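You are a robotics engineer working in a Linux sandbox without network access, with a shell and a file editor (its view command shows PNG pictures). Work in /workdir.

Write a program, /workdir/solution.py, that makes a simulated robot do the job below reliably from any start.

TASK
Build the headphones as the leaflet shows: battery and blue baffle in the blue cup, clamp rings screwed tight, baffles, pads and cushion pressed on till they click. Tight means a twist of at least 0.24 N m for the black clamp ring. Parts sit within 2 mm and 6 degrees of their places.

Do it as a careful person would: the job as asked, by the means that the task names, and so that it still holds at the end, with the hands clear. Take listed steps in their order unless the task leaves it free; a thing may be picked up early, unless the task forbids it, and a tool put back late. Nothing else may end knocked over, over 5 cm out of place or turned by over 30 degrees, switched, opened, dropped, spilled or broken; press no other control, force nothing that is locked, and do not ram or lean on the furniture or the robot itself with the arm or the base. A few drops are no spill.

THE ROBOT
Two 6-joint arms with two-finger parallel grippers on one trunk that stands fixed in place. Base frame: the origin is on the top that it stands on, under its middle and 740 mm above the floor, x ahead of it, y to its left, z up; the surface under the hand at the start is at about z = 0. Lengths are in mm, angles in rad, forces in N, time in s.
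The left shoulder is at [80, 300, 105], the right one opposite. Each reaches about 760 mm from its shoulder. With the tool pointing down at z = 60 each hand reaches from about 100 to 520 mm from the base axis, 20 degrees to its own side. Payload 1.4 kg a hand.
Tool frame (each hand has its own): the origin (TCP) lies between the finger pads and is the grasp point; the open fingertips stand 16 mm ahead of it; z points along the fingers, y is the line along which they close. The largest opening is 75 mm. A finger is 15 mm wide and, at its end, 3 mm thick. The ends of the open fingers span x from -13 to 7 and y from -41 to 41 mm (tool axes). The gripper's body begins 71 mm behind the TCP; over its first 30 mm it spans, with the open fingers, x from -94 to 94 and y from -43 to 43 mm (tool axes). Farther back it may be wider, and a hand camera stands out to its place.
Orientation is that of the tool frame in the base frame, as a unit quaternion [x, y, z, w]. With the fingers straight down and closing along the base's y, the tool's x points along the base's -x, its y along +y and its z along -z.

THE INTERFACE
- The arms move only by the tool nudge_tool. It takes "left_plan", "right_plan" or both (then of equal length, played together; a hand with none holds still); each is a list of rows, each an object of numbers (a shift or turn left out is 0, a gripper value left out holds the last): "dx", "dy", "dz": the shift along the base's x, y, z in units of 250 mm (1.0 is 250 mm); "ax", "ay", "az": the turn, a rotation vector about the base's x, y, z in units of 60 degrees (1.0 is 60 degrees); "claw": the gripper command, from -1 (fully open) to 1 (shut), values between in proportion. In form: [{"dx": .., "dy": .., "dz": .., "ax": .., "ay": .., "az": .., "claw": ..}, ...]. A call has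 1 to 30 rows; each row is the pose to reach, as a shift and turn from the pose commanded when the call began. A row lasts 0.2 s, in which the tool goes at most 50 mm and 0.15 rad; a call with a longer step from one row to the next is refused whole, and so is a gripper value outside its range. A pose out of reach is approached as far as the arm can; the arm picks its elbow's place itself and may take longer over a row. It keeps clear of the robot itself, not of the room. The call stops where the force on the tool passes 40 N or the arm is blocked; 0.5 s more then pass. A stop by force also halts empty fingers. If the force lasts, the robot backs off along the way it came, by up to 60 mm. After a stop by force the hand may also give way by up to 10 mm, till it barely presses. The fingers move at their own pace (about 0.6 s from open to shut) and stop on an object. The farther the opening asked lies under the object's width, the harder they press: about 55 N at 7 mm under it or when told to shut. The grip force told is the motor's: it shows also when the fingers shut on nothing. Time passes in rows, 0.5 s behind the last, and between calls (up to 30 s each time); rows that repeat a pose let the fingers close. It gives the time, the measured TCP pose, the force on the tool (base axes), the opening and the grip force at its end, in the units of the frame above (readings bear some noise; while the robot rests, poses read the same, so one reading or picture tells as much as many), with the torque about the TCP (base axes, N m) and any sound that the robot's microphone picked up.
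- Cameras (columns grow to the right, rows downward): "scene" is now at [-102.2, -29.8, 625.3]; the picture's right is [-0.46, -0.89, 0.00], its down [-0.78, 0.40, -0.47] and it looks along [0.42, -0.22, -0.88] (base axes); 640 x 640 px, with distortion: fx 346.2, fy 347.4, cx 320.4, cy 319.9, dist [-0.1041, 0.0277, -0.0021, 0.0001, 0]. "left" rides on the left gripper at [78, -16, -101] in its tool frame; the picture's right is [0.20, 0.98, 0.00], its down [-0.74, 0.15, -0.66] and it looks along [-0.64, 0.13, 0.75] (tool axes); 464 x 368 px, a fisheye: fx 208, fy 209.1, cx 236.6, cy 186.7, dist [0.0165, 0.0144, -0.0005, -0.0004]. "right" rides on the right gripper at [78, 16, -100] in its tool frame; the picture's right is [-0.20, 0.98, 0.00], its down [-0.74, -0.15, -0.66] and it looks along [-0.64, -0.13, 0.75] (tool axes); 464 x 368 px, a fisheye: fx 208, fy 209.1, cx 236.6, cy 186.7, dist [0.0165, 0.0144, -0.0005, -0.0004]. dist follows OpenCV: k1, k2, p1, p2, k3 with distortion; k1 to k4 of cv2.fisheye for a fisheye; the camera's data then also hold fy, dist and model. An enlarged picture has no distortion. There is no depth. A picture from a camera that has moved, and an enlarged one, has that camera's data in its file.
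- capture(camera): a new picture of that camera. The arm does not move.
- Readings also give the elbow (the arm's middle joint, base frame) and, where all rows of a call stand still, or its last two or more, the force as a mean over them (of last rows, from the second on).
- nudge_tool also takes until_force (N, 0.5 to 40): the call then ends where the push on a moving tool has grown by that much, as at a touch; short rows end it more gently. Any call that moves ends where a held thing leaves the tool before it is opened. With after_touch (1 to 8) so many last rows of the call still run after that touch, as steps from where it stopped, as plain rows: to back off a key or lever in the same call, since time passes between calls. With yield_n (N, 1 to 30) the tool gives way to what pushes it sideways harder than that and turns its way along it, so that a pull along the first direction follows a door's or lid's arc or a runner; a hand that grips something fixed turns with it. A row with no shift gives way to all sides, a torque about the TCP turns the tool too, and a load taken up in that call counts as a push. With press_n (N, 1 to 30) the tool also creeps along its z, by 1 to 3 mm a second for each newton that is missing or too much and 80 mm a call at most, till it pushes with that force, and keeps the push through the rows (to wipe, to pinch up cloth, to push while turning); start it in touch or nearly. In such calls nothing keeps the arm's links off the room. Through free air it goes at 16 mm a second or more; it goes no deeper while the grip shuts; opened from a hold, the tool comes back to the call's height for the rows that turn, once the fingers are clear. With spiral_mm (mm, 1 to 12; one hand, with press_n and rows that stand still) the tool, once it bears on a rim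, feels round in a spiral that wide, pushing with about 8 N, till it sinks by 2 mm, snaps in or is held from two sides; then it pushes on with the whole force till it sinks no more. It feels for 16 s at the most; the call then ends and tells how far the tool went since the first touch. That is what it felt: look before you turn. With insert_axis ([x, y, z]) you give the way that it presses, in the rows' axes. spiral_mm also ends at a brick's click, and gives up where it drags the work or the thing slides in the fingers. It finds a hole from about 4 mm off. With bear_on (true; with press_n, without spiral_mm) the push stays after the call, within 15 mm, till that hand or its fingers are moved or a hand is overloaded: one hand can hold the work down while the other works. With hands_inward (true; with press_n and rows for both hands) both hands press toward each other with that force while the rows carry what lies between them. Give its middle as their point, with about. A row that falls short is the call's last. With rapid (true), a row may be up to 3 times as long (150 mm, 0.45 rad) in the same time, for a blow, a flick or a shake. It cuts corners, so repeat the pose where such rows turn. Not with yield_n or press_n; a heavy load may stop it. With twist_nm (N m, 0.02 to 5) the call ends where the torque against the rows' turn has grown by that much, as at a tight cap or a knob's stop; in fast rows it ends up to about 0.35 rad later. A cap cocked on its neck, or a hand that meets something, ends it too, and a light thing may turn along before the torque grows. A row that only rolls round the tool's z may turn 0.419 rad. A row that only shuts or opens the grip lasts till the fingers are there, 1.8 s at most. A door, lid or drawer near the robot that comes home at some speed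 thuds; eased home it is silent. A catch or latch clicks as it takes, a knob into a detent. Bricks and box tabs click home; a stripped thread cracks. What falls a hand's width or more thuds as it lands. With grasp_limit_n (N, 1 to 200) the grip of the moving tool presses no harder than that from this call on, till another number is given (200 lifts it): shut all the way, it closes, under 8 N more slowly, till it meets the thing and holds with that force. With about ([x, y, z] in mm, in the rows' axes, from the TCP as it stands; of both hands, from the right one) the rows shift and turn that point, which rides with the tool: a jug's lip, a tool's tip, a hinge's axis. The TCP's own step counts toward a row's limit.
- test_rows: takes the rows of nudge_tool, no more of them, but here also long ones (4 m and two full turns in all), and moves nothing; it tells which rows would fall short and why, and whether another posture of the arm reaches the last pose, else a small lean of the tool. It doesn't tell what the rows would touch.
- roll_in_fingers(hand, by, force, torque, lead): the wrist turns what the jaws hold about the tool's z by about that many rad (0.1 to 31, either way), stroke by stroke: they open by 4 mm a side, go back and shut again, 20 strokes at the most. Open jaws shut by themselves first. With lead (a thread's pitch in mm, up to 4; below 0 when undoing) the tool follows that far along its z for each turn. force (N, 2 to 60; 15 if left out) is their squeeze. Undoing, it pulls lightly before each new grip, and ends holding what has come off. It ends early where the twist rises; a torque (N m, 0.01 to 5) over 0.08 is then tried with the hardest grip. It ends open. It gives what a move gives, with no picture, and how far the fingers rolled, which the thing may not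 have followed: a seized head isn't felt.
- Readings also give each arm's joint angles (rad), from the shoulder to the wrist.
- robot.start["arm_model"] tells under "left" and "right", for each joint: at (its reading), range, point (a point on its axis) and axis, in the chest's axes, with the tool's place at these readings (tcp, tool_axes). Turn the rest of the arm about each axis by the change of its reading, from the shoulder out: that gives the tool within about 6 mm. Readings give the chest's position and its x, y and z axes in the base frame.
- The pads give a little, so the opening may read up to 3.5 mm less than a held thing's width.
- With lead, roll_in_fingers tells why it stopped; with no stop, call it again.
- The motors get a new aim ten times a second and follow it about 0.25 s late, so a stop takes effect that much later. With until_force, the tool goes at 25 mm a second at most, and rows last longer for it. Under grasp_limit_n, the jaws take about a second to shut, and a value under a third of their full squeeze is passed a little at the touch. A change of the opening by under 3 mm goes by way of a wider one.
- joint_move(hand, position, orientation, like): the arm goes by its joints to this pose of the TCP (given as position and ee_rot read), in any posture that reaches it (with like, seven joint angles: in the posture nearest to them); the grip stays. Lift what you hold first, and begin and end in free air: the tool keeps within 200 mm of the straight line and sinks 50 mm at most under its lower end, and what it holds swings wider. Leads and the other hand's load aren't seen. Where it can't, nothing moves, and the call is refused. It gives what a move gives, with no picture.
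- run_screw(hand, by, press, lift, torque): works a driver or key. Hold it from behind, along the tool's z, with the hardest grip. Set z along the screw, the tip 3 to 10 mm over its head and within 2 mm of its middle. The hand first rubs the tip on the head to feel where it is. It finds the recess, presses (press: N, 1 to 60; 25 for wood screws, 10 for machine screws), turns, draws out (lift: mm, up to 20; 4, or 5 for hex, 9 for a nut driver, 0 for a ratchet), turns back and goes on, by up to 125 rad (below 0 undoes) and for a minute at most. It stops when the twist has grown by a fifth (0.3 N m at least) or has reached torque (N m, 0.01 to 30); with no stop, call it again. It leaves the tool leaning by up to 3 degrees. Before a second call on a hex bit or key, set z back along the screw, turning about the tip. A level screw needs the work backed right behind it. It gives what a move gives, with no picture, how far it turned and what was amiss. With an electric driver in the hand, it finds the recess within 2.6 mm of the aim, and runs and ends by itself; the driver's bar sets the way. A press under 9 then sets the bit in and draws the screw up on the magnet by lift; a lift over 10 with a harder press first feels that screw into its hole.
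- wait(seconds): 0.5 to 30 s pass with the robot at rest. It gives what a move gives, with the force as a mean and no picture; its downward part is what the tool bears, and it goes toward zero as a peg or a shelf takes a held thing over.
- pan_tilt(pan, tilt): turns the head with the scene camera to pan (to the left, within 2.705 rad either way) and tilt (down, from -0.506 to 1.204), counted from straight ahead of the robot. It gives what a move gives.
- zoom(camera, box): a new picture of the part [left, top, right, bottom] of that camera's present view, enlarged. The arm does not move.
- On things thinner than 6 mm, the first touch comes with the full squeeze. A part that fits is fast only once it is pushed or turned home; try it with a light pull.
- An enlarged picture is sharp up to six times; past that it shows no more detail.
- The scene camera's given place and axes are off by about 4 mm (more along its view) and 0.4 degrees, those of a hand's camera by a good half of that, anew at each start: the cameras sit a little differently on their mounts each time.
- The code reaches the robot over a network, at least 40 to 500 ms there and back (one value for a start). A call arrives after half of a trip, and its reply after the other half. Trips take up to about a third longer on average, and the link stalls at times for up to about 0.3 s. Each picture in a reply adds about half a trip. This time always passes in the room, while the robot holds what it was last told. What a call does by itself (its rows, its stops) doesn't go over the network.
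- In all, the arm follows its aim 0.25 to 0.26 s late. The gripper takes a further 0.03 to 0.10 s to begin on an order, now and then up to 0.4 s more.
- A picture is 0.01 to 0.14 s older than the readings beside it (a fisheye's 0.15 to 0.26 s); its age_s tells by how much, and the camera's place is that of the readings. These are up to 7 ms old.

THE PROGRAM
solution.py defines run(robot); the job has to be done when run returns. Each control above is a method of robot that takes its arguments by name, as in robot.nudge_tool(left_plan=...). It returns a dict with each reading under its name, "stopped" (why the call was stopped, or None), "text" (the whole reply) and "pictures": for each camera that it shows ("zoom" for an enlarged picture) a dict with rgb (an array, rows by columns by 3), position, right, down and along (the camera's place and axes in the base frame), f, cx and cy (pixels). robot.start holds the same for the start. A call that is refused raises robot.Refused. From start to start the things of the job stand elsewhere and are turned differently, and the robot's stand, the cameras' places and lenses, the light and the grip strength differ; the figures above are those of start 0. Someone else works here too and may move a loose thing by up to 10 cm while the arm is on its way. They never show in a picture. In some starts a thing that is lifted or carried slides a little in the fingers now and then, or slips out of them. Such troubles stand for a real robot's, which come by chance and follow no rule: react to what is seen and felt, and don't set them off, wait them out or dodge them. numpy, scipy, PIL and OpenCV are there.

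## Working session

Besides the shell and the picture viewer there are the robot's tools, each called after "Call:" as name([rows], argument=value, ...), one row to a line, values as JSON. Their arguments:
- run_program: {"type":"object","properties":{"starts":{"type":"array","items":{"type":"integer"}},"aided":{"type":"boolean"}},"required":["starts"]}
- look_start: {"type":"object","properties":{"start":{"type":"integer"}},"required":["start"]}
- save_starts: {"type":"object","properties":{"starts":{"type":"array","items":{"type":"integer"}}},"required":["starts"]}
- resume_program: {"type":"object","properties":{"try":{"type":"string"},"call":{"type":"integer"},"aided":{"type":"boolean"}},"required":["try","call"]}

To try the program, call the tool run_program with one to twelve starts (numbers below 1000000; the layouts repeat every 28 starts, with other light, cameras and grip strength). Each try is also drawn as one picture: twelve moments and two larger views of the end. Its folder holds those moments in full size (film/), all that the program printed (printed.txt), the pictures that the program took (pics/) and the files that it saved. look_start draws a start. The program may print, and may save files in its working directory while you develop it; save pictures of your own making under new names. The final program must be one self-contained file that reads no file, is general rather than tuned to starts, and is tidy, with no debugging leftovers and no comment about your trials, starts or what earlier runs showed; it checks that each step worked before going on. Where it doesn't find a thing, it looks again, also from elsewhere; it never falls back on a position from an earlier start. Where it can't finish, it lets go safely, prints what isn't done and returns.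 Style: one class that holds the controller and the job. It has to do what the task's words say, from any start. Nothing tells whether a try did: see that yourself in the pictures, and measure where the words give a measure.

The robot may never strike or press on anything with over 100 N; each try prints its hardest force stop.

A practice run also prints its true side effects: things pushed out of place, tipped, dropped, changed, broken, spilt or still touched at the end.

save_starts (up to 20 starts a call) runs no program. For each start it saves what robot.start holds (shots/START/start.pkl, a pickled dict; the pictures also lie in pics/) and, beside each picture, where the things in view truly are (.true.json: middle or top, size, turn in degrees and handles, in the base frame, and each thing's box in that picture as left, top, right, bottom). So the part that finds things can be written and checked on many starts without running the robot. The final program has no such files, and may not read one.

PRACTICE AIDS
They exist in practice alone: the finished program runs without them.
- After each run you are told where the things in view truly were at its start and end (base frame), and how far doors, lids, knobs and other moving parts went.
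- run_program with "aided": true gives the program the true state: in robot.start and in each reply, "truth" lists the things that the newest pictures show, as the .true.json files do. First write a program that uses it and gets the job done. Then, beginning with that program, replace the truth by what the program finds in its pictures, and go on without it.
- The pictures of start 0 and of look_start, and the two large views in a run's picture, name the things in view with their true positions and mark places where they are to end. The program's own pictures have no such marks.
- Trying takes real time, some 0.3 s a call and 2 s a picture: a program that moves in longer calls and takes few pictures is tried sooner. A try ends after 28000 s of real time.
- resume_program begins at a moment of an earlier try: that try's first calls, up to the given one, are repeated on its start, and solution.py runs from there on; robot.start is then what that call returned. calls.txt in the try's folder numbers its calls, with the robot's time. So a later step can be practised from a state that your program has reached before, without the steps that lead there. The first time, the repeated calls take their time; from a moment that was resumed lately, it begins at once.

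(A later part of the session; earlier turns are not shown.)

```bash
cd /workdir && cat src/70_look.py src/80_find.py
```

```text
    # ------------------------------------------------------------ looking

    def picture(self, camera, view, point=None, radius=None):
        """A new picture from the camera of a view: all of it, or enlarged on a ball round a point."""
        if point is None:
            lens = self.call('capture', camera=camera)['pictures'][camera]
        else:
            size = np.array(view.lens['rgb'].shape[1::-1])
            half = min(radius * view.lens['f'] / norm(point - view.pose[:3, 3]), size.min() / 2)
            middle = np.clip(project(view, point), half, size - half)
            box = np.r_[middle - half, middle + half].round().astype(int).tolist()
            lens = self.call('zoom', camera=camera, box=box)['pictures']['zoom']
        return Record(lens=lens, pose=camera_pose(lens) if camera == 'scene' else view.pose, blockers=[],
                      softened={}, rgb=cv2.GaussianBlur(lens['rgb'].astype(np.float32), (0, 0), .7))

    def look(self, arm, point=None, radius=None):
        """A picture from a hand."""
        view = self.picture(arm.name, Record(lens=arm.lens, pose=self.tool(arm) @ arm.mount), point, radius)
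        view.blockers = [lambda points: hand_distance(carry(arm.mount @ inv(view.pose), points), arm.opening) - .6]
        return view

    def face(self, point):
        """Turns the head toward a point and takes a picture."""
        x, y, z = point - self.robot.start['pictures']['scene']['position'] * [1, 0, 1]
        self.call('pan_tilt', pan=float(np.arctan2(y, x + 60)), tilt=float(min(np.arctan2(-z, np.hypot(x, y)), 1.2)))
        return self.picture('scene', None)

    def find_fingers(self, arm):
        """Corrects the camera's place on the hand by where it sees the open fingertips, till that is done well."""
        if arm.fingers < .85:
            T, rows = self.tool(arm), tip_outline(75)
            view = self.look(arm, carry(T, TIP / 2), 52)
            starts = [slide(view, rows, pose(depth * view.pose[:3, 2]) @ T, 9)[0] for depth in range(-8, 9, 4)]
            found = max((fit(view, rows, start, spread(3, 3, 4, .003, .003, .003), (5, 3, 2, 1.5), mean=T)
                         for start in starts), key=lambda found: found.score)
            if found.score > arm.fingers:
                arm.mount, arm.fingers = inv(found.pose) @ view.pose, found.score
        return arm.fingers > .6

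    def forget(self, arm, share):
        """The local rest of an arm's error changes as the arm moves: lets go of a share of it."""
        local, keep = slice(arm.span.stop - 6, arm.span.stop), np.ones(33)
        keep[local] = 1 - share
        self.error, self.doubt = self.error * keep, self.doubt * np.outer(keep, keep)
        self.doubt[local, local] += spread(*ARM_SIGMAS[9:]) * (1 - (1 - share) ** 2)

    def fix(self, arm, view):
        """Corrects the errors of an arm and of the frame by where the arm's view shows the frame."""
        T, model, tool = self.frame_pose(), frame_shape(self.models), self.tool(arm)
        slope = np.array([twist(inv(T) @ tool @ inv(self.tool(arm, error=error)) @ self.frame_pose(error))
                          for error in self.error + 1e-4 * np.eye(33)]).T / 1e-4
        prior, rows = slope @ self.doubt @ slope.T, outline(view, model, T)
        reach = 5 + 2 * np.sqrt(np.diag(prior) @ [1, 1, 0, 0, 0, 100 ** 2])
        depths = np.outer((-8, 0, 8) if reach > 15 else [0], view.pose[:3, 2])
        starts = [T] + [slide(view, rows, pose(depth) @ T, reach)[0] for depth in depths]
        found = max((fit(view, rows, start, prior * 4, reaches, mean=T) for start in starts
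                     for reaches in ((8, 5, 3, 2, 1.5), (3, 2, 1.5))), key=lambda found: found.score)
        found = fit(view, model, found.pose, prior, (2, 1.5), mean=T)
        if found.score < .45 or found.count < 25:
            return False
        gain = self.doubt @ slope.T @ inv(prior)
        self.error = self.error + gain @ twist(inv(T) @ found.pose)
        self.doubt = self.doubt - gain @ (prior - inv(inv(prior) + found.info)) @ gain.T
        view.pose = self.tool(arm) @ arm.mount
        return True

    def watch(self, arm, place, share, part=None):
        """Fixes the frame by a close view of a place, after a wide one if the arm has moved much or the place is
        the band, which looks the same all along.  Returns the close view, and whether the frame was made out."""
        fixed = False
        for close in (False, True) if share == 1 or place == 'band' else (True,):
            self.forget(arm, .3 if fixed else share)
            point = carry(self.place_pose(place), OVER) if close else None
            view = self.look(arm, point, 90 if place == 'band' else 60)
            if part:
                view.blockers.append(blocker(part.kind.model, self.tool(arm) @ arm.held if arm.part else part.pose))
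            fixed |= self.fix(arm, view)
        del view.blockers[1:]
        if not fixed:
            self.doubt[30:, 30:] += spread(2, 2, .02)
        return view, fixed

    def calibrate(self, arm):
        """Learns how an arm and its camera truly stand, from views of the cups in several postures."""
        near, far = sorted(TINT, key=lambda place: norm(self.place_pose(place)[:2, 3] - arm.chain.base))
        fixes = 0
        for place, roll in (near, .01), (far, .8), (near, -.9), (far, -.5), (near, .6):
            point = carry(self.place_pose(place), OVER)
            try:
                self.hover([arm], point, (65, 110, 170), roll)
            except Setback:
                self.recover()
                continue
            self.forget(arm, 1)
            if self.find_fingers(arm) and self.fix(arm, self.look(arm, point, 60 if fixes else 85)):
                fixes += 1
                self.fix(arm, self.look(arm))
            if fixes == 3:
                arm.calibrated = True
                return
        raise Setback(f'the {arm.name} hand does not make out the cups')

    def surroundings(self, part):
        """What may hide a part."""
        return [blocker(model, T) for model, T in self.obstacles(part)[1:] if norm(T[:3, 3] - middle(part)) < 110]

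    def see(self, arm, part):
        """Finds a loose part from close by.  Returns its pose as the arm sees it."""
        kind = part.kind
        view = self.look(arm, middle(part), kind.radius + 22)
        view.blockers += self.surroundings(part)
        guesses = [part.pose] + ([] if part.sure else self.guesses(kind, middle(part)))
        found = locate(view, kind, guesses, 14, (5, 5, 4, .06, .06, .15))
        if found.score < .45:
            self.drop(part)
            self.search(self.look(arm), self.table_points(middle(part) - 130, middle(part) + 130))
            raise Setback(f'the {part.name} is not where it was')
        if tilt(found.pose) < .1:
            found = favour(view, kind, found, levelled(kind, found.pose), (5, 5, 5, .003, .003, .05))
        seen = aligned(kind, found.pose, part.pose)
        lying = self.rest(kind, seen)
        propped = (seen - lying)[2, 3] > 10 or self.place_at(middle(part))
        part.pose, part.sure, part.merit = seen if propped else lying, True, 2
        return seen

    def feel(self, arm):
        if abs(arm.opening + 1 - arm.width) > 5:
            raise Setback(f'the {arm.part.name} is not in the fingers')

    def check_hold(self, arm, view):
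        """Notices if the part in a hand has slid or swung between the fingers."""
        self.feel(arm)
        part, tool = arm.part, self.tool(arm)
        part.pose = tool @ arm.held
        view.blockers += self.surroundings(part)
        found = locate(view, part.kind, [part.pose], 6, (1.5, 1.5, 1.5, .05, .05, .05))
        if 0 < found.score < .4:
            swung = [tool @ pose(TIP, (0, angle, 0)) @ pose(-TIP) @ arm.held for angle in np.arange(-6, 7) / 4]
            found = locate(view, part.kind, swung, 12, (3, 3, 3, .1, .1, .1))
        clear = found.score > .5 and found.count > 15
        if clear and favour(view, part.kind, found, part.pose, (.1, .1, .1, .002, .002, .002)) is found:
            slid = norm(change(aligned(part.kind, part.pose, found.pose), found.pose) * LEVER)
            part.pose, arm.held = found.pose, inv(tool) @ found.pose
            if slid > 35:
                raise Setback(f'the {part.name} has slid in the fingers')

    def sight(self, arm, place, share):
        """Looks at a place and at the part held over it.  Returns the tool's pose at which that part is seated."""
        kind = arm.part.kind
        view, fixed = self.watch(arm, place, share, arm.part)
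        self.check_hold(arm, view)
        if not fixed and share == 1:
            raise Setback(f'the place of the {arm.part.name} is not to be made out')
        return aligned(kind, self.place_pose(place) @ kind.seat, self.tool(arm) @ arm.held) @ inv(arm.held)

    def examine(self, arm, part, place, share):
        """Finds how a part lies at its place.  Tells whether it is seated there."""
        kind = part.kind
        view = self.watch(arm, place, share, part)[0]
        view.blockers += self.surroundings(part)
        seat = aligned(kind, self.place_pose(place) @ kind.seat @ pose((0, 0, kind.proud)), part.pose)
        found = locate(view, kind, [part.pose, seat, pose((0, 0, kind.entry)) @ seat], 6, (2, 2, 2, .05, .05, .05))
        found = favour(view, kind, found, seat, (1, 1, .05, .002, .002, .02))
        part.pose, part.sure = found.pose, found.score > .4
        off = change(aligned(kind, seat, found.pose), found.pose)
        return part.sure and max(norm(off[:2]) / kind.play, off[2] / (1.2 + kind.proud / 3), norm(off[3:]) / .06) < 1

    # ------------------------------------------------------------ finding things

    def table_points(self, low, high):
        """A grid on the board and the table between two corners, but for the cups and the leaflet."""
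        points = grid(low, high)
        points[:, 2] = BOARD_TOP * on_board(self.board, points)
        x, y, _ = abs(carry(inv(self.place_pose('blue')), points) + [0, 66, 0]).T
        ahead = carry(inv(self.board), points)[:, 0]
        return points[(np.hypot(x, y - 66) > 45) & ((ahead < 160) | (y > 230))]

    def in_sight(self, view, points):
        """Which points are in a view and not behind an arm."""
        camera = view.pose[:3, 3]
        seen = in_frame(view, project(view, points), 25)
        links = np.vstack([self.body(arm, arm.q) for arm in self.arms]) - camera
        links = links[norm(links, axis=1) > 150]
        rays, lengths = unit(points - camera), norm(points - camera, axis=1)
        for link in links:
            along = np.clip(rays @ link, 0, lengths)
            seen &= link @ link + along * (along - 2 * rays @ link) > 40 ** 2
        seen[seen] = unblocked(view, points[seen])
        return seen

    def fit_frame(self, view, guesses):
        found = locate(view, Record(model=frame_shape(BARE), symmetry=1), guesses, 25, (15, 15, 8, .01, .01, .08))
        T = found.pose
        ray = T[:3, 3] - view.pose[:3, 3]
        return pose(T[:3, 3] + ray * (BOARD_TOP - T[2, 3]) / ray[2]) @ yaw(np.arctan2(T[1, 0], T[0, 0])), found.score

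    def find_frame(self):
        """Finds the headphone frame by its dark cups: first roughly, then with the arms out of the way."""
        for y in 0, -250, 250:
            whole = self.face(np.array([330., y, 0]))
            points = grid((120, -600), (520, 600)) + OVER + [0, 0, BOARD_TOP]
            spots = likely_spots(whole, CUP, points[in_frame(whole, project(whole, points))])
            for _, (point, _) in zip(range(5), spots):
                view = self.picture('scene', whole, point + [50, 0, 0], 210)
                guesses = [pose((*point[:2], BOARD_TOP)) @ yaw(angle) @ inv(PLACES[place])
                           for place in TINT for angle in (0, -.15, .15)]
                board, score = self.fit_frame(view, guesses)
                if score > .3:
                    self.board = board
                    self.make_homes()
                    for arm in self.arms:
                        self.park(arm)
                    view = self.picture('scene', self.face(board[:3, 3]), board[:3, 3], 160)
                    self.board, score = self.fit_frame(view, [board])
                    if score > .6:
                        self.doubt[30:, 30:] = spread(1, 1, .01)
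                        return
                    break
        self.board = None
        raise Setback('the headphone frame is not to be seen')

    def guesses(self, kind, point):
        """The ways in which a part may lie at a point: flat, tipped over a near edge of the board, or awry in a cup."""
        tips, in_cup = [np.eye(4)], self.place_at(point) in TINT
        for angle in np.arange(0, 8, 1 if in_cup else 2) * pi / 4:
            out, axis = (self.board @ yaw(angle))[:3, :2].T
            if in_cup or np.diff(on_board(self.board, point + np.outer([-kind.radius - 6, 14], out)) * 1) < 0:
                tips += [pose(turn=axis * np.arctan(slope / kind.radius)) for slope in (5, 10, 17)]
        turns = np.arange(12 // kind.symmetry or 1) * pi / 6
        return [self.rest(kind, pose(point) @ tip @ yaw(angle) @ pose(turn=(0, lean, 0)) @ pose(-kind.middle))
                for tip in tips for angle in turns for lean in kind.leans]

    def missing(self, name):
        return sum(step[0] == name for step in self.steps) - sum(part.name == name for part in self.loose)

    def note(self, name, T, merit):
        """Enters a part that was seen, unless better ones were seen in its place or of its kind."""
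        kind = KINDS[name]
        part = Record(name=name, kind=kind, pose=T, merit=merit, sure=False)
        rivals = [other for other in self.loose if norm(middle(other) - middle(part)) < max(kind.slim, other.kind.slim)]
        if all(other.merit < merit for other in rivals):
            self.loose = [other for other in self.loose if not any(other is rival for rival in rivals)] + [part]
            if self.missing(name) < 0:
                self.drop(min((other for other in self.loose if other.name == name), key=lambda other: other.merit))

    def drop(self, part):
        self.loose = [other for other in self.loose if other is not part]

    def search(self, view, points):
        """Notes the parts that a view shows at some points.  Tells which of the points it shows."""
        seen = self.in_sight(view, points)
        for name, kind in KINDS.items():
            spots = likely_spots(view, kind, points[seen] + [0, 0, .8 * kind.height], self.board)
            for _, (point, likeness) in zip(range(3 * (name in dict(self.steps))), spots):
                if any(norm(middle(part) - point) < part.kind.slim + 8 and part.merit > 1.45 for part in self.loose):
                    continue
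                found = locate(view, kind, self.guesses(kind, point), kind.radius / 3 + 5, (5, 5, 5, .05, .05, .2))
                T = found.pose
                for _ in range(2):
                    ray = T[:3, 3] - view.pose[:3, 3]
                    T = pose(ray * (self.rest(kind, T) - T)[2, 3] / ray[2]) @ T
                if found.score > .3 and found.score + likeness > 1.15:
                    self.note(name, T, found.score + likeness)
        return seen

    def survey(self, wanted):
        """Looks for the parts: from the head, then with the hands where the head can't see and, if one of the
        wanted kind is still missing, everywhere."""
        for arm in self.arms:
            self.park(arm)
        points = self.table_points((-70, self.board[1, 3] - 500), (660, self.board[1, 3] + 500))
        whole, unseen = self.face(self.board[:3, 3]), np.ones(len(points), bool)
        for x, y in product((-220, 80), (-300, 0, 300)):
            unseen &= ~self.search(self.picture('scene', whole, carry(self.board, np.array([x, y, 0])), 230), points)
        for todo, names in (unseen, list(KINDS)), (np.ones(len(points), bool), [wanted]):
            todo &= (points[:, 0] > -20) & (points[:, 0] < 620) & (abs(points[:, 1] - self.board[1, 3]) < 450)
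            while todo.sum() > 150 and any(self.missing(name) > 0 for name in names):
                few = points[todo][::todo.sum() // 300 + 1]
                point = few[np.exp(-(norm(few[:, None] - few, axis=-1) / 90) ** 2).sum(1).argmax()]
                gap = norm(points - point, axis=1)
                todo &= gap > 50
                try:
                    arm = self.hover(self.arms, point, (110, 150))
                except Setback:
                    self.recover()
                else:
                    todo[gap < 220] &= ~self.search(self.look(arm), points[gap < 220]) | (gap[gap < 220] > 170)
```

```bash
cd /workdir && cat src/90_job.py; cat dev/stub.py; cat dev/lab.py
```

```text
    # ------------------------------------------------------------ handling

    def choose(self, name, place):
        """The part for a place: one that already lies there, else the one on that side."""
        if self.missing(name) > 0:
            self.survey(name)
        if self.missing(name) > 0:          # it is nowhere else to be seen, so it may have fallen into its place
            self.note(name, self.place_pose(place) @ KINDS[name].seat, 0)
        parts = [part for part in self.loose if part.name == name]
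        if not parts:
            raise Setback(f'no {name} is to be seen')
        return max(parts, key=lambda part: (self.place_at(middle(part)) == place, middle(part)[1] * PLACES[place][1, 3]))

    def approach(self, part, goal):
        """Brings a hand over a part.  Returns the grip to take, the part's pose as seen, and the pose at which it
        has to be set down on its way (None if that grip takes it to its goal)."""
        for _ in range(4):
            options, stop = self.ways(part, goal)
            if not options and not part.sure:
                self.see(self.hover(self.arms, middle(part), (65, 100)), part)
                continue
            option = self.travel(options)
            seen = self.see(option.arm, part)
            T = part.pose @ option.hold
            if norm(change(option.pose, T) * LEVER) < 30:
                if self.strain(option.arm, T[None], option.opening, part)[0] < option.pick + 1.5:
                    return option, seen, stop
        raise Setback(f'no sure grip on the {part.name}')

    def pick(self, part, option, seen):
        """Takes up a part from just over it, after one more look."""
        arm, kind = option.arm, part.kind
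        T = seen @ option.hold
        above = carry(seen, kind.skin)[:, 2].max() - carry(T, TIP)[2] + 8
        self.glide(arm, backed_off(T, above), 12)
        seen = self.see(arm, part)
        if norm(change(T, seen @ option.hold) * LEVER) > 12:
            raise Setback(f'the {part.name} has moved')
        self.glide(arm, seen @ option.hold, 4)
        self.settle(arm, seen @ option.hold)
        self.jaws(arm, 0)
        arm.part, arm.held, arm.width, part.sure = part, option.tip @ inv(self.tool(arm)) @ seen, option.width, False
        self.feel(arm)
        self.glide(arm, pose((0, 0, 22)) @ self.tool(arm), 7)
        self.feel(arm)
        T = self.tool(arm) @ arm.held
        view = self.look(arm, carry(T, kind.middle), kind.radius + 12)
        found = locate(view, kind, [T], 5, (1.5, 1.5, 1.5, .04, .04, .04))
        if found.score > .35:
            arm.held = inv(self.tool(arm)) @ found.pose

    def bring(self, arm, goals, rise):
        """Carries the part in a hand to rise mm over the handiest of some poses, and returns that."""
        poses = goals @ inv(arm.held)
        costs = self.strain(arm, poses, arm.width + 3, arm.part, 3) + np.arange(len(poses)) / 500
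        choice = self.travel(self.ranked(arm, poses, costs, rise))
        self.feel(arm)
        return choice.pose @ arm.held

    def let_go(self, arm):
        """Opens the fingers a little, draws them off the part and opens them fully."""
        part, arm.part = arm.part, None
        part.pose = self.tool(arm) @ arm.held
        self.relax(arm)
        self.jaws(arm, arm.width + 5)
        self.glide(arm, backed_off(self.tool(arm), RISE - 2), 8)
        self.jaws(arm, 75)
        return part

    def set_down(self, arm, goals):
        kind = arm.part.kind
        goal = self.bring(arm, pose((0, 0, 1.5)) @ goals, 15)
        self.check_hold(arm, self.look(arm, carry(self.tool(arm) @ arm.held, kind.middle), kind.radius + 12))
        self.glide(arm, aligned(kind, pose((0, 0, -1.5)) @ goal, self.tool(arm) @ arm.held) @ inv(arm.held), 3)
        self.let_go(arm)

    def put_aside(self, arm):
        """Sets the part in a hand down on a free spot of the board, as it hangs."""
        part = arm.part
        part.pose = self.tool(arm) @ arm.held
        hanging = pose(-middle(part)) @ part.pose
        self.set_down(arm, np.array([self.rest(part.kind, pose(spot) @ yaw(k * pi / 3) @ hanging)
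                                     for spot in self.free_spots(part)[:80] for k in range(6)]))

    def press(self, arm, T):
        """Presses down at a tool pose, ever harder, till something clicks."""
        for force in 8, 14, 20, 26:
            if not self.clicked:
                self.follow(arm, self.trace(arm, [T] * 3), push=force)

    def insert(self, arm, place):
        """Seats the part in a hand.  While it is seen to stay proud or aside, lifts it and allows for that drift."""
        kind, drift = arm.part.kind, np.zeros(3)
        self.bring(arm, self.place_pose(place) @ kind.seat @ symmetries(kind), kind.entry + 12)
        self.glide(arm, pose((0, 0, kind.entry + 6)) @ self.sight(arm, place, 1), 3)
        T = self.sight(arm, place, .5)
        for tolerance in 1.1, 1.2, 1.3, 1.5, 1.7:
            T = pose(-drift) @ T
            if place == 'band':             # the cushion's thick side, which hangs lower, is led by the band
                for shift in (-2, 0, 29), (-2, 0, 22), (1.5, 0, 21):
                    self.glide(arm, pose(shift) @ T, 2)
                self.wiggle(arm, T, 21, 12)
                self.glide(arm, pose((0, 0, -2)) @ T, 2)
            else:
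                self.wiggle(arm, T, kind.entry + 3.5, kind.proud - 3)
            self.doubt[30:, 30:] += spread(.7, .7, .006)
            if kind.clicks:
                self.press(arm, self.tool(arm))
            if self.clicked == kind.clicks:  # it has clicked in; or a ring has caught its thread, and tugs at it
                return
            T = self.sight(arm, place, .5)
            off = change(T @ arm.held, self.tool(arm) @ arm.held)[:3]
            if not kind.clicks and max(norm(off[:2]), off[2] - kind.proud) < tolerance + kind.proud / 3:
                return
            drift = np.clip(drift + off * [.7, .7, 0], -2.5, 2.5)
            self.glide(arm, pose((0, 0, kind.entry + 6) - drift) @ T, 3)
        raise Setback(f'the {arm.part.name} does not go into its place')

    def look_over(self, place):
        """Brings an empty hand over a place."""
        return self.hover(self.arms, carry(self.place_pose(place), OVER), (65, 110))

    def assemble(self, name, place):
        """Brings a part to its place, by way of a stopover if no one grip can, and checks that it sits there."""
        kind = KINDS[name]
        for arm in self.arms:
            if arm.part:                    # after a setback: begin anew, with a free view of the place
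                self.put_aside(arm)
                self.watch(self.look_over(place), place, 1)
        for _ in range(5):
            part = self.choose(name, place)
            if self.place_at(middle(part)) == place:
                if self.clicked if kind.clicks else self.examine(self.look_over(place), part, place, 1):
                    break
            option, seen, stop = self.approach(part, self.place_pose(place) @ kind.seat)
            self.pick(part, option, seen)
            if stop is not None:
                self.set_down(option.arm, stop @ symmetries(kind))
                continue
            self.insert(option.arm, place)
            self.let_go(option.arm)
            if self.clicked if kind.clicks else self.examine(option.arm, part, place, .7):
                break
        else:
            raise Setback(f'the {name} does not get to its place')
        self.drop(part)
        if place != 'band' and kind.seat[2, 3] > 20:
            self.models[place] = shape(*self.models[place].solids, *shifted(kind.model, kind.seat[:3, 3], kind.clicks))

    # ------------------------------------------------------------ screwing

    def ring_poses(self, arm, place):
        """Upright tool poses round the ring of a cup, 0.1 rad apart, in the order in which they screw it down."""
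        ring = self.place_pose(place) @ KINDS['ring'].seat
        outward = np.arctan2(*(ring[:2, 3] - arm.chain.base)[::-1])
        grip = grip_pose(pose((0, 0, 7)), 0)
        return np.array([pose(ring[:3, 3]) @ yaw(outward - angle) @ grip for angle in np.arange(-13, 14) * .1])

    def grip_ring(self, arm, place, share):
        """Brings the open fingers to the beginning of a stroke and shuts them on the ring."""
        self.watch(arm, place, share)
        poses = self.ring_poses(arm, place)
        self.glide(arm, poses[0], 5)
        self.settle(arm, poses[0])
        self.jaws(arm, 0, 25)
        if abs(arm.opening - 53) > 4:
            raise Setback('the clamp ring is not between the fingers')
        self.follow(arm, self.trace(arm, poses[[0, 0]]), push=10)
        return poses

    def screw(self, place):
        """Runs the ring of a cup down, bearing on it so that its baffle stays clicked in, and tightens it."""
        arm = min(self.arms, key=lambda arm: norm(self.place_pose(place)[:2, 3] - arm.chain.base))
        self.travel([Record(arm=arm, pose=self.ring_poses(arm, place)[0], rise=25, opening=64)])
        stiff = False
        for stroke in range(12):
            poses = self.grip_ring(arm, place, .7 if stroke else 1)
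            if stiff:                       # the proof: a slow short turn has to meet the full twist
                path = self.trace(arm, [moved(poses[0], change(poses[0], poses[1]) * .4 * k) for k in range(1, 21)])
                tight = self.follow(arm, path, push=10, twist_nm=PROOF_TWIST)
            else:
                tight = self.follow(arm, self.trace(arm, poses[1:]), push=10, twist_nm=RUN_TWIST)
            done, stiff = stiff and tight, tight
            self.doubt[30:, 30:] += spread(.7, .7, .008)
            self.press(arm, self.tool(arm))
            self.relax(arm)
            self.jaws(arm, 64)
            if done and self.clicked:
                break
            here = norm(change(poses, self.tool(arm))[:, 3:], axis=1).argmin()
            self.follow(arm, self.trace(arm, pose((0, 0, 3)) @ poses[here::-1]))
        else:
            raise Setback('a clamp ring does not get tight')
        self.glide(arm, pose((0, 0, 35)) @ self.tool(arm), 8)
        self.anchor(arm)
        self.models[place] = shape(*self.models[place].solids, *CLAMP)
        self.watch(arm, place, 1)

    # ------------------------------------------------------------ the job

    def is_home(self, arm):
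        """Whether the part in a hand has clicked in or is down in its cup, and so may not be lifted."""
        kind, T = arm.part.kind, self.tool(arm) @ arm.held
        gap = min(norm((T - self.place_pose(place) @ kind.seat)[:3, 3]) for place in TINT)
        return self.clicked if kind.clicks else gap < kind.proud + 2.5

    def recover(self):
        """After a setback: lets go of what isn't properly held, and draws low hands up."""
        for part in self.loose:
            part.sure = False
        for arm in self.arms:
            if arm.part and (abs(arm.opening + 1 - arm.width) > 5 or self.is_home(arm)):
                part, arm.part = arm.part, None
                part.pose = self.rest(part.kind, self.tool(arm) @ arm.held)
            if not arm.part and arm.opening < 70:
                self.jaws(arm, arm.opening + 8)
            if carry(self.tool(arm), TIP)[2] < 70:
                self.call('nudge_tool', **{arm.name + '_plan': [{'dz': k * .032} for k in range(1, 6)]})
                arm.adrift = True
            if arm.adrift:
                self.anchor(arm)

    def attempt(self, action, *arguments):
        """Does a step, anew after each setback."""
        self.shunned = []
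        for tries_left in range(7, -1, -1):
            try:
                if tries_left < 7:
                    self.recover()
                return action(*arguments)
            except Setback:
                if not tries_left:
                    raise

    def prepare(self):
        if self.board is None:
            for arm in self.arms:
                self.anchor(arm)
            self.find_frame()
        for arm in self.arms:
            if not arm.calibrated:
                self.calibrate(arm)
        self.survey(self.steps[0][0])

    def withdraw(self):
        for arm in self.arms:
            if arm.part:
                self.put_aside(arm)
        for arm in self.arms:
            self.park(arm)

    def do_steps(self):
        while self.steps:
            name, place = self.steps[0]
            if name == 'screw':
                self.attempt(self.screw, place)
            else:
                self.clicked = not KINDS[name].clicks
                self.attempt(self.assemble, name, place)
            self.steps.pop(0)

    def build(self):
        try:
            self.attempt(self.prepare)
            self.do_steps()
            print('The headphones are built.')
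        except Setback as setback:
            print(f'Gave up, as {setback}.  Not done:', ', '.join(f'{name} ({place})' for name, place in self.steps))
        try:
            self.recover()
            if self.board is not None:
                self.attempt(self.withdraw)
        except Setback as setback:
            print(f'The hands are not drawn back, as {setback}.')


def run(robot):
    HeadphoneBuilder(robot).build()
import os,sys; os.environ['OMP_NUM_THREADS']=os.environ['OPENBLAS_NUM_THREADS']='1'; sys.path.insert(0,'/workdir/dev')
from lab import lab_run
def run(robot): lab_run(robot)
from core import *
import time,traceback
NAMES={'battery':'battery','module':'module','felt':'felt','blue baffle':'blue baffle','red baffle':'red baffle','driver':'driver','grille':'grille','clamp':'ring','ear pad':'pad','cushion':'cushion'}
D6=np.array([1,1,1,57.3,57.3,57.3])
def kind_of(t): return next((n for k,n in NAMES.items() if k in t['name']),None)
def true_pose(t):
    n=kind_of(t); return pose(t['centre'])@yaw(np.radians(t['yaw'])+(pi/2 if n=='cushion' else 0))@pose(-KINDS[n].middle)
class Base(HeadphoneBuilder):
    def __init__(s,robot):
        s.start_log(robot); super().__init__(robot)
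    def start_log(s,robot):
        s.log=[]; s.views=[]; s.truth=robot.start.get('truth'); s.n=int(os.getcwd().split('start')[-1].split('_')[0]); s.f=open('log.txt','w'); s.tag=''
    def p(s,*a): print('[%d %.0f]'%(len(s.log),s.readings['time_s']),*a,file=s.f,flush=True)
    def call(s,c,**k):
        r=super().call(c,**k)
        if r.get('truth'): s.truth=r['truth']
        s.log.append(dict(c=c,k=k,r={a:b for a,b in r.items() if a!='pictures'},q=[a.q for a in s.arms],aim=[a.aim for a in s.arms]))
        known=('taken','time_s','left_','right_','chest','head','text','pictures','truth','stopped')
        ex={a:b for a,b in r.items() if not a.startswith(known) and 'joints allow' not in a and 'times; it has' not in a}
        if c!='test_rows' and (ex or r.get('stopped')): s.p('  !',c,r.get('stopped'),ex)
        if c=='test_rows' and 'fall short' in r['text']: s.p('  ! test',r['text'][:160])
        return r
    def picture(s,camera,view,point=None,radius=None):
        v=super().picture(camera,view,point,radius); v.i=len(s.log); v.raw=v.lens['rgb']; s.last_view=v; fn=sys._getframe(2).f_code.co_name
        arm=[a for a in s.arms if a.name==camera]
        s.views.append(dict(i=v.i,cam=camera,pose=v.pose,lens={k:x for k,x in v.lens.items() if k!='rgb'},tag=s.tag,fn=fn,point=point,qs=[a.q for a in s.arms],error=s.error,truth=s.truth,**(dict(q=arm[0].q,tool=s.tool(arm[0]),mount=arm[0].mount,opening=arm[0].opening,held=arm[0].held) if arm else {})))
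        return v
    def show(s,v,items,tag=''): cv2.imwrite('v%03d_%s.jpg'%(v.i,tag),drawv(v,items,1,v.rgb.shape[0]!=640)[...,::-1],[1,88])
    def save(s): pickle.dump(dict(log=s.log,views=s.views,board=s.board,error=s.error,doubt=s.doubt,chains=[a.chain for a in s.arms]),open('data.pkl','wb'))

def loadrun(name):
    d='/workdir/runs/'+name; D=Record(**pickle.load(open(d+'/data.pkl','rb'))); D.dir=d; D.n=int(name.split('start')[-1].split('_')[0]); return D
def getv(D,m):
    f=sorted(glob.glob(D.dir+'/pics/*.png'),key=lambda f:int(os.path.basename(f).split('_')[0]))[-len(D.views):][[x['i'] for x in D.views].index(m['i'])]; raw=cv2.imread(f)[...,::-1].copy()
    v=Record(**m); v.raw=raw; v.lens=dict(v.lens,rgb=raw); v.rgb=cv2.GaussianBlur(raw.astype(np.float32),(0,0),.7); v.blockers=[]; v.softened={}
    if 'tool' in m: v.blockers=[lambda p:hand_distance(carry(inv(m['tool']),p),m['opening'])-.6]
    return v

STATE=('error','doubt','arms','board','loose','models','steps','clicked','shunned')
class Lab(Base):
    """the real program with logging, pictures and checkpoints"""
    stop_at=None; patience=5
    @classmethod
    def make(cls,robot):
        if robot.start['time_s']<1: return cls(robot)
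        b=cls.__new__(cls); b.start_log(robot); b.robot=robot
        fs=glob.glob('/workdir/runs/*_start%d/ck/*.pkl'%b.n); f=min(fs,key=lambda f:(round(abs(float(os.path.basename(f)[:-4])-robot.start['time_s']),1),-os.path.getmtime(f)))
        st=pickle.load(open(f,'rb')); robot.start.setdefault('pictures',{})['scene']=st.pop('scene'); b.__dict__.update(st); b.read(robot.start); b.p('resumed',f,b.steps[:1]); b.resumed=True
        for p in b.loose: p.kind=KINDS[p.name]
        return b
    def ck(s):
        os.makedirs('ck',exist_ok=True); st={k:getattr(s,k) for k in STATE}; st['scene']={'position':s.robot.start['pictures']['scene']['position']}
        pickle.dump(st,open('ck/%.1f.pkl'%s.readings['time_s'],'wb'))
    def attempt(s,action,*a):
        if action.__name__=='prepare' and getattr(s,'resumed',0): return
        if s.stop_at is not None and len(STEPS)-len(s.steps)>=s.stop_at and a: raise Setback('stop_at')
        if a: s.call('wait',seconds=.5); s.ck()
        s.p('STEP',action.__name__,*a,'cpu %.0f'%time.process_time()); s.tag=str(a[0] if a else '')
        n=[0]
        def act(*a):
            try: return action(*a)
            except Setback as e:
                s.p('SETBACK',e,[f.name for f in traceback.extract_tb(e.__traceback__)][2:-1]); n[0]+=1
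                if n[0]>=s.patience: raise KeyError('patience')
                raise
        return super().attempt(act,*a)
    def near(s,name,p,r=60): return [(t['centre'],t['tilt']) for t in s.truth or [] if kind_of(t)==name and norm(np.array(t['centre'][:2])-p[:2])<r]
    def fit_frame(s,v,g): r=super().fit_frame(v,g); s.p('frame',r[0][:2,3],'%.2f %.2f'%(np.degrees(np.arctan2(r[0][1,0],r[0][0,0])),r[1])); return r
    def survey(s,w):
        n=len(s.views); super().survey(w); s.p('survey',len(s.views)-n,'views; missing',{k:s.missing(k) for k in KINDS if s.missing(k)},[(p.name,round(float(p.merit),2)) for p in s.loose if p.merit<1.4])
    def find_fingers(s,arm): m=arm.mount; r=super().find_fingers(arm); s.p('fingers',arm.name,r,change(m,arm.mount)[:3],'%.2f'%arm.fingers); return r
    def fix(s,arm,v):
        place=min(PLACES,key=lambda p:norm((s.place_pose(p)-s.tool(arm))[:2,3])); wide=v.lens.get('model')=='fisheye'
        T=inv(s.place_pose(place))@s.tool(arm); r=super().fix(arm,v); d=change(T,inv(s.place_pose(place))@s.tool(arm))*D6
        s.p(' fix','W' if wide else 'c',place,r,'%.2f %d'%(LAST[0].score,LAST[0].count),d[:3].round(1),'%.1f'%norm(d[3:]),'F',(s.error[30:]*[1,1,57.3]).round(1))
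        s.views[-1].update(fixed=v.pose,frame=s.frame_pose(),left=len(s.steps))
        if wide or not arm.part: s.show(v,[(frame_shape(s.models),s.frame_pose())],'fix')
        return r
    def see(s,arm,part):
        P=part.pose; n=len(s.views); s.first=None
        try: r=super().see(arm,part); s.p(' see',part.name,arm.name,'%.2f'%LAST[0].score,(change(P,r)*D6).round(1),'tilt %.0f'%np.degrees(tilt(r)),'dz %.1f'%(r-s.rest(part.kind,r))[2,3]); s.views[-1].update(name=part.name,found=r,guess=P); s.show(s.last_view,[(part.kind.model,r)],'see'); return r
        except Setback: s.p(' see FAILED',part.name,middle(part),s.near(part.name,middle(part),150)); raise
    def approach(s,part,goal):
        o,seen,stop=r=super().approach(part,goal); s.p(' option',o.arm.name,'cost %.1f pick %.1f pitch %.2f'%(o.cost,o.pick,tilt(o.hold@pose(turn=(pi,0,0)))),'at',middle(part).round(),'stop',None if stop is None else stop[:3,3].round()); return r
    def pick(s,part,o,seen):
        super().pick(part,o,seen); a=o.arm; s.p(' held %.2f'%LAST[0].score,(change(inv(o.hold),a.held)*D6).round(1),a.opening); s.views[-1].update(name=part.name,found=s.tool(a)@a.held); s.show(s.last_view,[(part.kind.model,s.tool(a)@a.held)],'held')
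    def check_hold(s,arm,v):
        H=arm.held
        try: super().check_hold(arm,v)
        finally:
            s.hold_score=LAST[0].score
            if arm.held is not H: s.p(' SLID',(change(H,arm.held)*D6).round(1))
    def sight(s,arm,place,share):
        try: T=super().sight(arm,place,share); s.p(' off %.2f'%s.hold_score,(change(T@arm.held,s.tool(arm)@arm.held)*D6).round(1)); return T
        finally: v=s.last_view; v.blockers=v.blockers[:1]; s.show(v,[(arm.part.kind.model,s.tool(arm)@arm.held)],'sight')
    def examine(s,arm,part,place,share):
        r=super().examine(arm,part,place,share); K=part.kind; S=aligned(K,s.place_pose(place)@K.seat,part.pose)
        s.p('EXAMINE',part.name,r,'%.2f'%LAST[0].score,(change(S,part.pose)*D6).round(1),s.near(part.name,S[:3,3])); s.show(s.last_view,[(K.model,part.pose)],'exam'); return r
    def grip_ring(s,arm,place,share):
        r=super().grip_ring(arm,place,share); s.p(' ring',arm.name,arm.opening,[(t['name'][:6],t['centre'],t['yaw']) for t in s.truth or [] if ('clamp' in t['name'] or 'baffle' in t['name']) and norm(np.array(t['centre'][:2])-s.place_pose(place)[:2,3])<30]); return r
    def follow(s,arm,path,*a,**k):
        q=arm.q; r=super().follow(arm,path,*a,**k)
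        if 'twist_nm' in k: s.p(' stroke',k['twist_nm'],r,'dq6 %.2f'%(arm.q[5]-q[5]),s.readings[arm.name+'_torque'],s.readings[arm.name+'_force'])
        return r
import core
LAST=[None]; _fit=core.fit
def _logged(*a,**k): LAST[0]=_fit(*a,**k); return LAST[0]
core.fit=_logged
def lab_run(robot,stop_at=None,cls=Lab):
    b=cls.make(robot); b.stop_at=stop_at
    try: b.build()
    except Exception: b.p(traceback.format_exc()[-1200:])
    finally:
        b.p('END cpu %.0f'%time.process_time(),b.steps[:1]); b.save(); robot.pan_tilt(pan=2.5,tilt=-.5)
```

```bash
cd /workdir && cat dev/st; grep -n "STEP\|SETBACK" runs/031_start87/log.txt | tail -20; tail -40 runs/031_start87/log.txt | cut -c1-330
```

```text
#!/bin/bash
# st RUN_START 'step pattern' [lines] [width]
awk -v p="STEP.*$2" '/STEP/{f=($0~p)} f' /workdir/runs/$1*/log.txt | grep -v "${V:- fix . .* True}" | sed 's/\.0,/,/g; s/\.0)/)/g; s/\.0]/]/g; s/  */ /g; s/\. / /g; s/\[ /[/g; s/hand would fall short//' | cut -c1-${4:-170} | head -${3:-40}
1:[0 0] STEP prepare cpu 1
23:[63 100] STEP assemble battery blue cpu 32
40:[95 150] STEP assemble module red cpu 36
42:[101 161] SETBACK the module is not where it was ['approach', 'approach', 'see']
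56:[131 205] STEP assemble felt red cpu 40
59:[138 217] SETBACK the right arm stopped short: out of reach ['approach', 'approach', 'travel', 'follow', 'follow']
[81 129]  fix c blue True 0.85 207 [ 0.1 -0.1 -0.6] 0.1 F [ 0.5 -0.1 -0.5]
[81 129]  off 0.93 [ 0.6 -1.  14.  -0.2 -0.1  0.1]
[83 131]  fix c blue True 0.82 194 [ 1.  -0.7 -0.1] 0.1 F [ 0.5 -0.2 -0.4]
[83 131]  off 0.90 [ 0.1 -1.1  8.4 -0.2  0.1  0.1]
[85 138]  fix c blue True 0.80 185 [ 0.  -0.4 -0.1] 0.1 F [ 0.4  0.  -0.5]
[85 138]  off 0.79 [ 0.1 -0.4  0.5  0.1 -0.2  0.2]
[90 144]  fix c blue True 0.95 294 [ 0.1 -0.3 -0.7] 0.1 F [ 0.4  0.1 -0.5]
[90 144] EXAMINE battery False 0.61 [-0.5 -0.6  1.4 -1.6 -0.7 -0.1] [([288.0, -69.0, 20.0], 0)]
[93 148]  fix W blue True 0.80 462 [-1.5  0.8  1.4] 0.2 F [ 0.6 -0.3 -0.6]
[94 148]  fix c blue True 0.94 334 [ 0.1 -0.2 -0.8] 0.1 F [ 0.6 -0.2 -0.6]
[94 148] EXAMINE battery True 0.82 [ 0.1  0.  -0.  -0.   0.  -0.4] [([288.0, -69.0, 20.0], 0)]
[95 150] STEP assemble module red cpu 36
[101 161]  see FAILED module [ 131.18 -452.78    5.2 ] [([134.0, -433.0, 5.0], 0)]
[101 161] SETBACK the module is not where it was ['approach', 'approach', 'see']
[108 169]  see module right 0.89 [ 0.3  0.3 -0.6  0.7 -1.9  0.2] tilt 0 dz 0.1
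[108 169]  option right cost 3.5 pick 2.5 pitch 0.00 at [ 126. -435.    5.] stop None
[110 171]  see module right 0.85 [-0.3  0.1  0.2 -0.   0.  -0.2] tilt 0 dz 0.2
[116 177]  held 0.85 [-0.3 -0.  -0.7  0.2 -1.  -0.2] 22.9
[120 189]  fix W red True 0.80 218 [0.5 0.1 0.8] 0.4 F [ 0.5 -0.1 -0.5]
[121 189]  fix c red True 0.86 204 [ 0.5  0.1 -0.5] 0.1 F [ 0.4 -0.1 -0.5]
[121 189]  off 0.79 [ 0.9 -0.2 14.1  0.1  0.2 -0.2]
[123 191]  fix c red True 0.86 176 [ 0.5 -0.2  0. ] 0.1 F [ 0.4 -0.1 -0.5]
[123 191]  off 0.73 [-0.2 -0.3  7.1 -0.   0.1  0.1]
[125 198]  fix c red True 0.81 156 [0.1 0.8 0.2] 0.1 F [ 0.3 -0.5 -0.5]
[125 198]  off 0.76 [-0.3  0.2 -0.4 -0.1 -0.  -0.2]
[130 204]  fix c red True 0.92 345 [0.2 0.  0. ] 0.1 F [ 0.3 -0.6 -0.5]
[130 204] EXAMINE module True 0.94 [-0.2  0.  -0.   0.   0.  -0. ] [([288.0, -201.0, 20.0], 0)]
[131 205] STEP assemble felt red cpu 40
[136 215]  see felt right 1.00 [-6.4  0.5 -2.1 -3.7 -5.  -0. ] tilt 0 dz 0.1
[138 217]   ! nudge_tool None {'right hand out of reach, approached as far as the arm can': "row 2 (row 2: the arm would meet the robot's body; short by 5.0 mm and 0.052 rad)"}
[138 217] SETBACK the right arm stopped short: out of reach ['approach', 'approach', 'travel', 'follow', 'follow']
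[140 219]   ! nudge_tool None {'right hand out of reach, approached as far as the arm can': "row 1 (row 1: the arm would meet the robot's body; short by 5.0 mm and 0.0 rad)"}
[142 221]   ! nudge_tool None {'right hand out of reach, approached as far as the arm can': "row 1 (row 1: the arm would meet the robot's body; short by 8.0 mm and 0.0 rad)"}
[144 222]   ! nudge_tool None {'right hand out of reach, approached as far as the arm can': "row 1 (row 1: the arm would meet the robot's body; short by 8.0 mm and 0.0 rad)"}
[145 223]   ! nudge_tool None {'right hand out of reach, approached as far as the arm can': "row 1 (row 1: the arm would meet the robot's body; short by 8.0 mm and 0.0 rad)"}
[146 224]   ! nudge_tool None {'right hand out of reach, approached as far as the arm can': "row 1 (row 1: the arm would meet the robot's body; short by 8.0 mm and 0.0 rad)"}
[147 225]   ! nudge_tool None {'right hand out of reach, approached as far as the arm can': "row 1 (row 1: the arm would meet the robot's body; short by 8.0 mm and 0.0 rad)"}
[148 226]   ! nudge_tool None {'right hand out of reach, approached as far as the arm can': "row 1 (row 1: the arm would meet the robot's body; short by 8.0 mm and 0.0 rad)"}
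[149 227]   ! nudge_tool None {'right hand out of reach, approached as far as the arm can': "row 1 (row 1: the arm would meet the robot's body; short by 8.0 mm and 0.0 rad)"}
[149 227] END cpu 42 [('felt', 'red')]
```

```bash
cd /workdir && dev/st 031_start108 'battery' 90 170
```

```text
[55 100] STEP assemble battery blue cpu 31
[60 109] see battery left 0.64 [2.3 -0.1 -6.8 0.3 1.2 -8 ] tilt 0 dz -6.5
[60 109] option left cost 1.1 pick 0.1 pitch 0.00 at [231 219 17.] stop None
[62 112] see battery left 0.80 [-1.4 1.4 -2 0.1 0 0.2] tilt 0 dz -2.0
[67 118] held 0.71 [1 -0 -0.8 0.3 -1.2 0 ] 24.8
[71 121] off 0.69 [-1.8 1 13.8 0.1 -0.2 0.2]
[73 124] off 0.69 [-1.5 0.6 6.9 0.3 0.1 -0.1]
[75 132] off 0.66 [-0.9 0.7 2.8 0.1 0.1 -0.1]
[78 140] off 0.70 [0.3 0.3 3.5 0.2 -0.2 0.1]
[81 149] off 0.68 [0.1 -1 3.5 -0.1 0 0.1]
[84 158] off 0.63 [-0.9 0.7 2.8 0.1 0.3 0.1]
[87 167] off 0.71 [2.1 -0.4 3.4 0.1 -0.3 -0.1]
[88 169] SETBACK the battery does not go into its place []
[106 193] see battery left 0.81 [2.3 -0.3 -2 -0.1 -0.5 0.2] tilt 0 dz -2.1
[106 193] option left cost 1.0 pick 0.0 pitch 0.00 at [339 230 17.] stop None
[108 196] see battery left 0.80 [-1 -0.6 -1.7 0 0 0.1] tilt 0 dz -1.7
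[113 202] held 0.74 [1.8 0.1 -1.1 0.1 -1.2 0.4] 24.8
[117 207] off 0.74 [0.2 2.6 12.8 -0 0.2 -0.4]
[119 210] off 0.74 [-0.7 0.6 7.7 -0.1 0.2 0 ]
[121 217] off 0.68 [1 0.5 3.1 0.2 -0.4 -0.1]
[124 226] off 0.69 [-1.3 0.4 2.7 0.2 -0 0 ]
[127 235] off 0.66 [-0.7 0.4 2.5 0.1 0.3 -0.3]
[130 244] off 0.68 [0.8 -0.3 3.2 0.1 -0.1 0 ]
[133 252] off 0.68 [1.1 0.1 3.2 0.2 -0.3 -0.2]
[134 254] SETBACK the battery does not go into its place []
[152 278] see battery left 0.85 [2.2 -1.7 -1.5 0.1 -0.3 0.5] tilt 0 dz -2.1
[152 278] option left cost 1.0 pick 0.0 pitch 0.00 at [338 229 17.] stop None
[154 280] see battery left 0.80 [-1.4 -0.9 -1.3 -0 0 -0.2] tilt 0 dz -1.3
[160 288] held 0.74 [1.5 0.1 -0.9 0 -1 0.1] 24.6
[164 292] off 0.74 [1.1 2.9 13 0.2 -0 0.1]
[166 295] off 0.74 [-0.4 0.7 7.9 0.2 0.2 0 ]
[168 302] off 0.67 [-0.5 0.4 2.7 0.3 0.1 0.3]
[171 311] off 0.64 [-0.4 0.8 2.6 0.3 0.1 -0 ]
[174 320] off 0.71 [1 -0.2 3.4 0.2 -0.2 -0.1]
[177 329] off 0.70 [-0.5 0.8 2.6 0.4 0.1 0.2]
[180 338] off 0.68 [0.9 -0.1 3.4 0.3 -0.2 0.1]
[181 340] SETBACK the battery does not go into its place []
[199 364] see battery left 0.81 [1.9 -2 -1.8 0 -0.3 0.2] tilt 0 dz -2.2
[199 364] option left cost 1.0 pick 0.0 pitch 0.00 at [338 229 17.] stop None
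[201 366] see battery left 0.81 [-1.1 -1.3 -1.3 0 0 -0.4] tilt 0 dz -1.3
[205 371] held 0.74 [0.1 0.1 -1 0.1 -0.9 0.4] 24.6
[209 376] off 0.74 [1.2 1.6 13 -0.1 -0 0.2]
[211 379] off 0.70 [-0.8 0.9 7.5 0 0.1 -0.2]
[213 386] off 0.67 [-0.4 1.5 2.5 0.4 0.1 0.1]
[216 395] off 0.66 [-0.5 0.3 2.6 0.2 0.2 0.1]
[219 404] off 0.70 [0.8 -0.3 3.4 0.1 -0.2 0.1]
[222 413] off 0.72 [-0.4 0.3 2.6 0.2 0.1 -0 ]
[225 422] off 0.71 [1.5 -0.6 3.3 0.1 -0.4 0.1]
[226 424] SETBACK the battery does not go into its place []
[244 448] see battery left 0.74 [0.9 -1 -1.3 -0.5 -1.8 0.6] tilt 1 dz -1.4
[244 448] option left cost 1.0 pick 0.0 pitch 0.00 at [337 230 17.] stop None
[246 450] see battery left 0.70 [-1.1 -1.1 -1.3 0.5 -0.1 -0.4] tilt 1 dz -1.3
[251 457] held 0.69 [0.4 0.3 -0.3 -0.1 -0.4 -0.2] 24.7
[255 461] off 0.73 [-0.3 2.2 12.6 0 0.3 0 ]
[257 464] off 0.71 [-1.3 1.2 7.8 0 0.1 0.1]
[259 471] SLID [0 -0.1 0.1 -0.2 -0.1 -0.2]
[259 471] off 0.69 [-0.3 0.2 1.6 0 -0.2 0.2]
[262 480] off 0.88 [-0.2 -0 1.1 -0.1 0.1 -0.4]
[267 487] EXAMINE battery False 0.53 [0.4 -0.7 -0.8 -1.9 -0.2 -3.5] [([287, 131, 20], 0)]
[271 492] EXAMINE battery True 0.71 [0.1 0.2 0 0 -0 -2.2] [([287, 131, 20], 0)]
```

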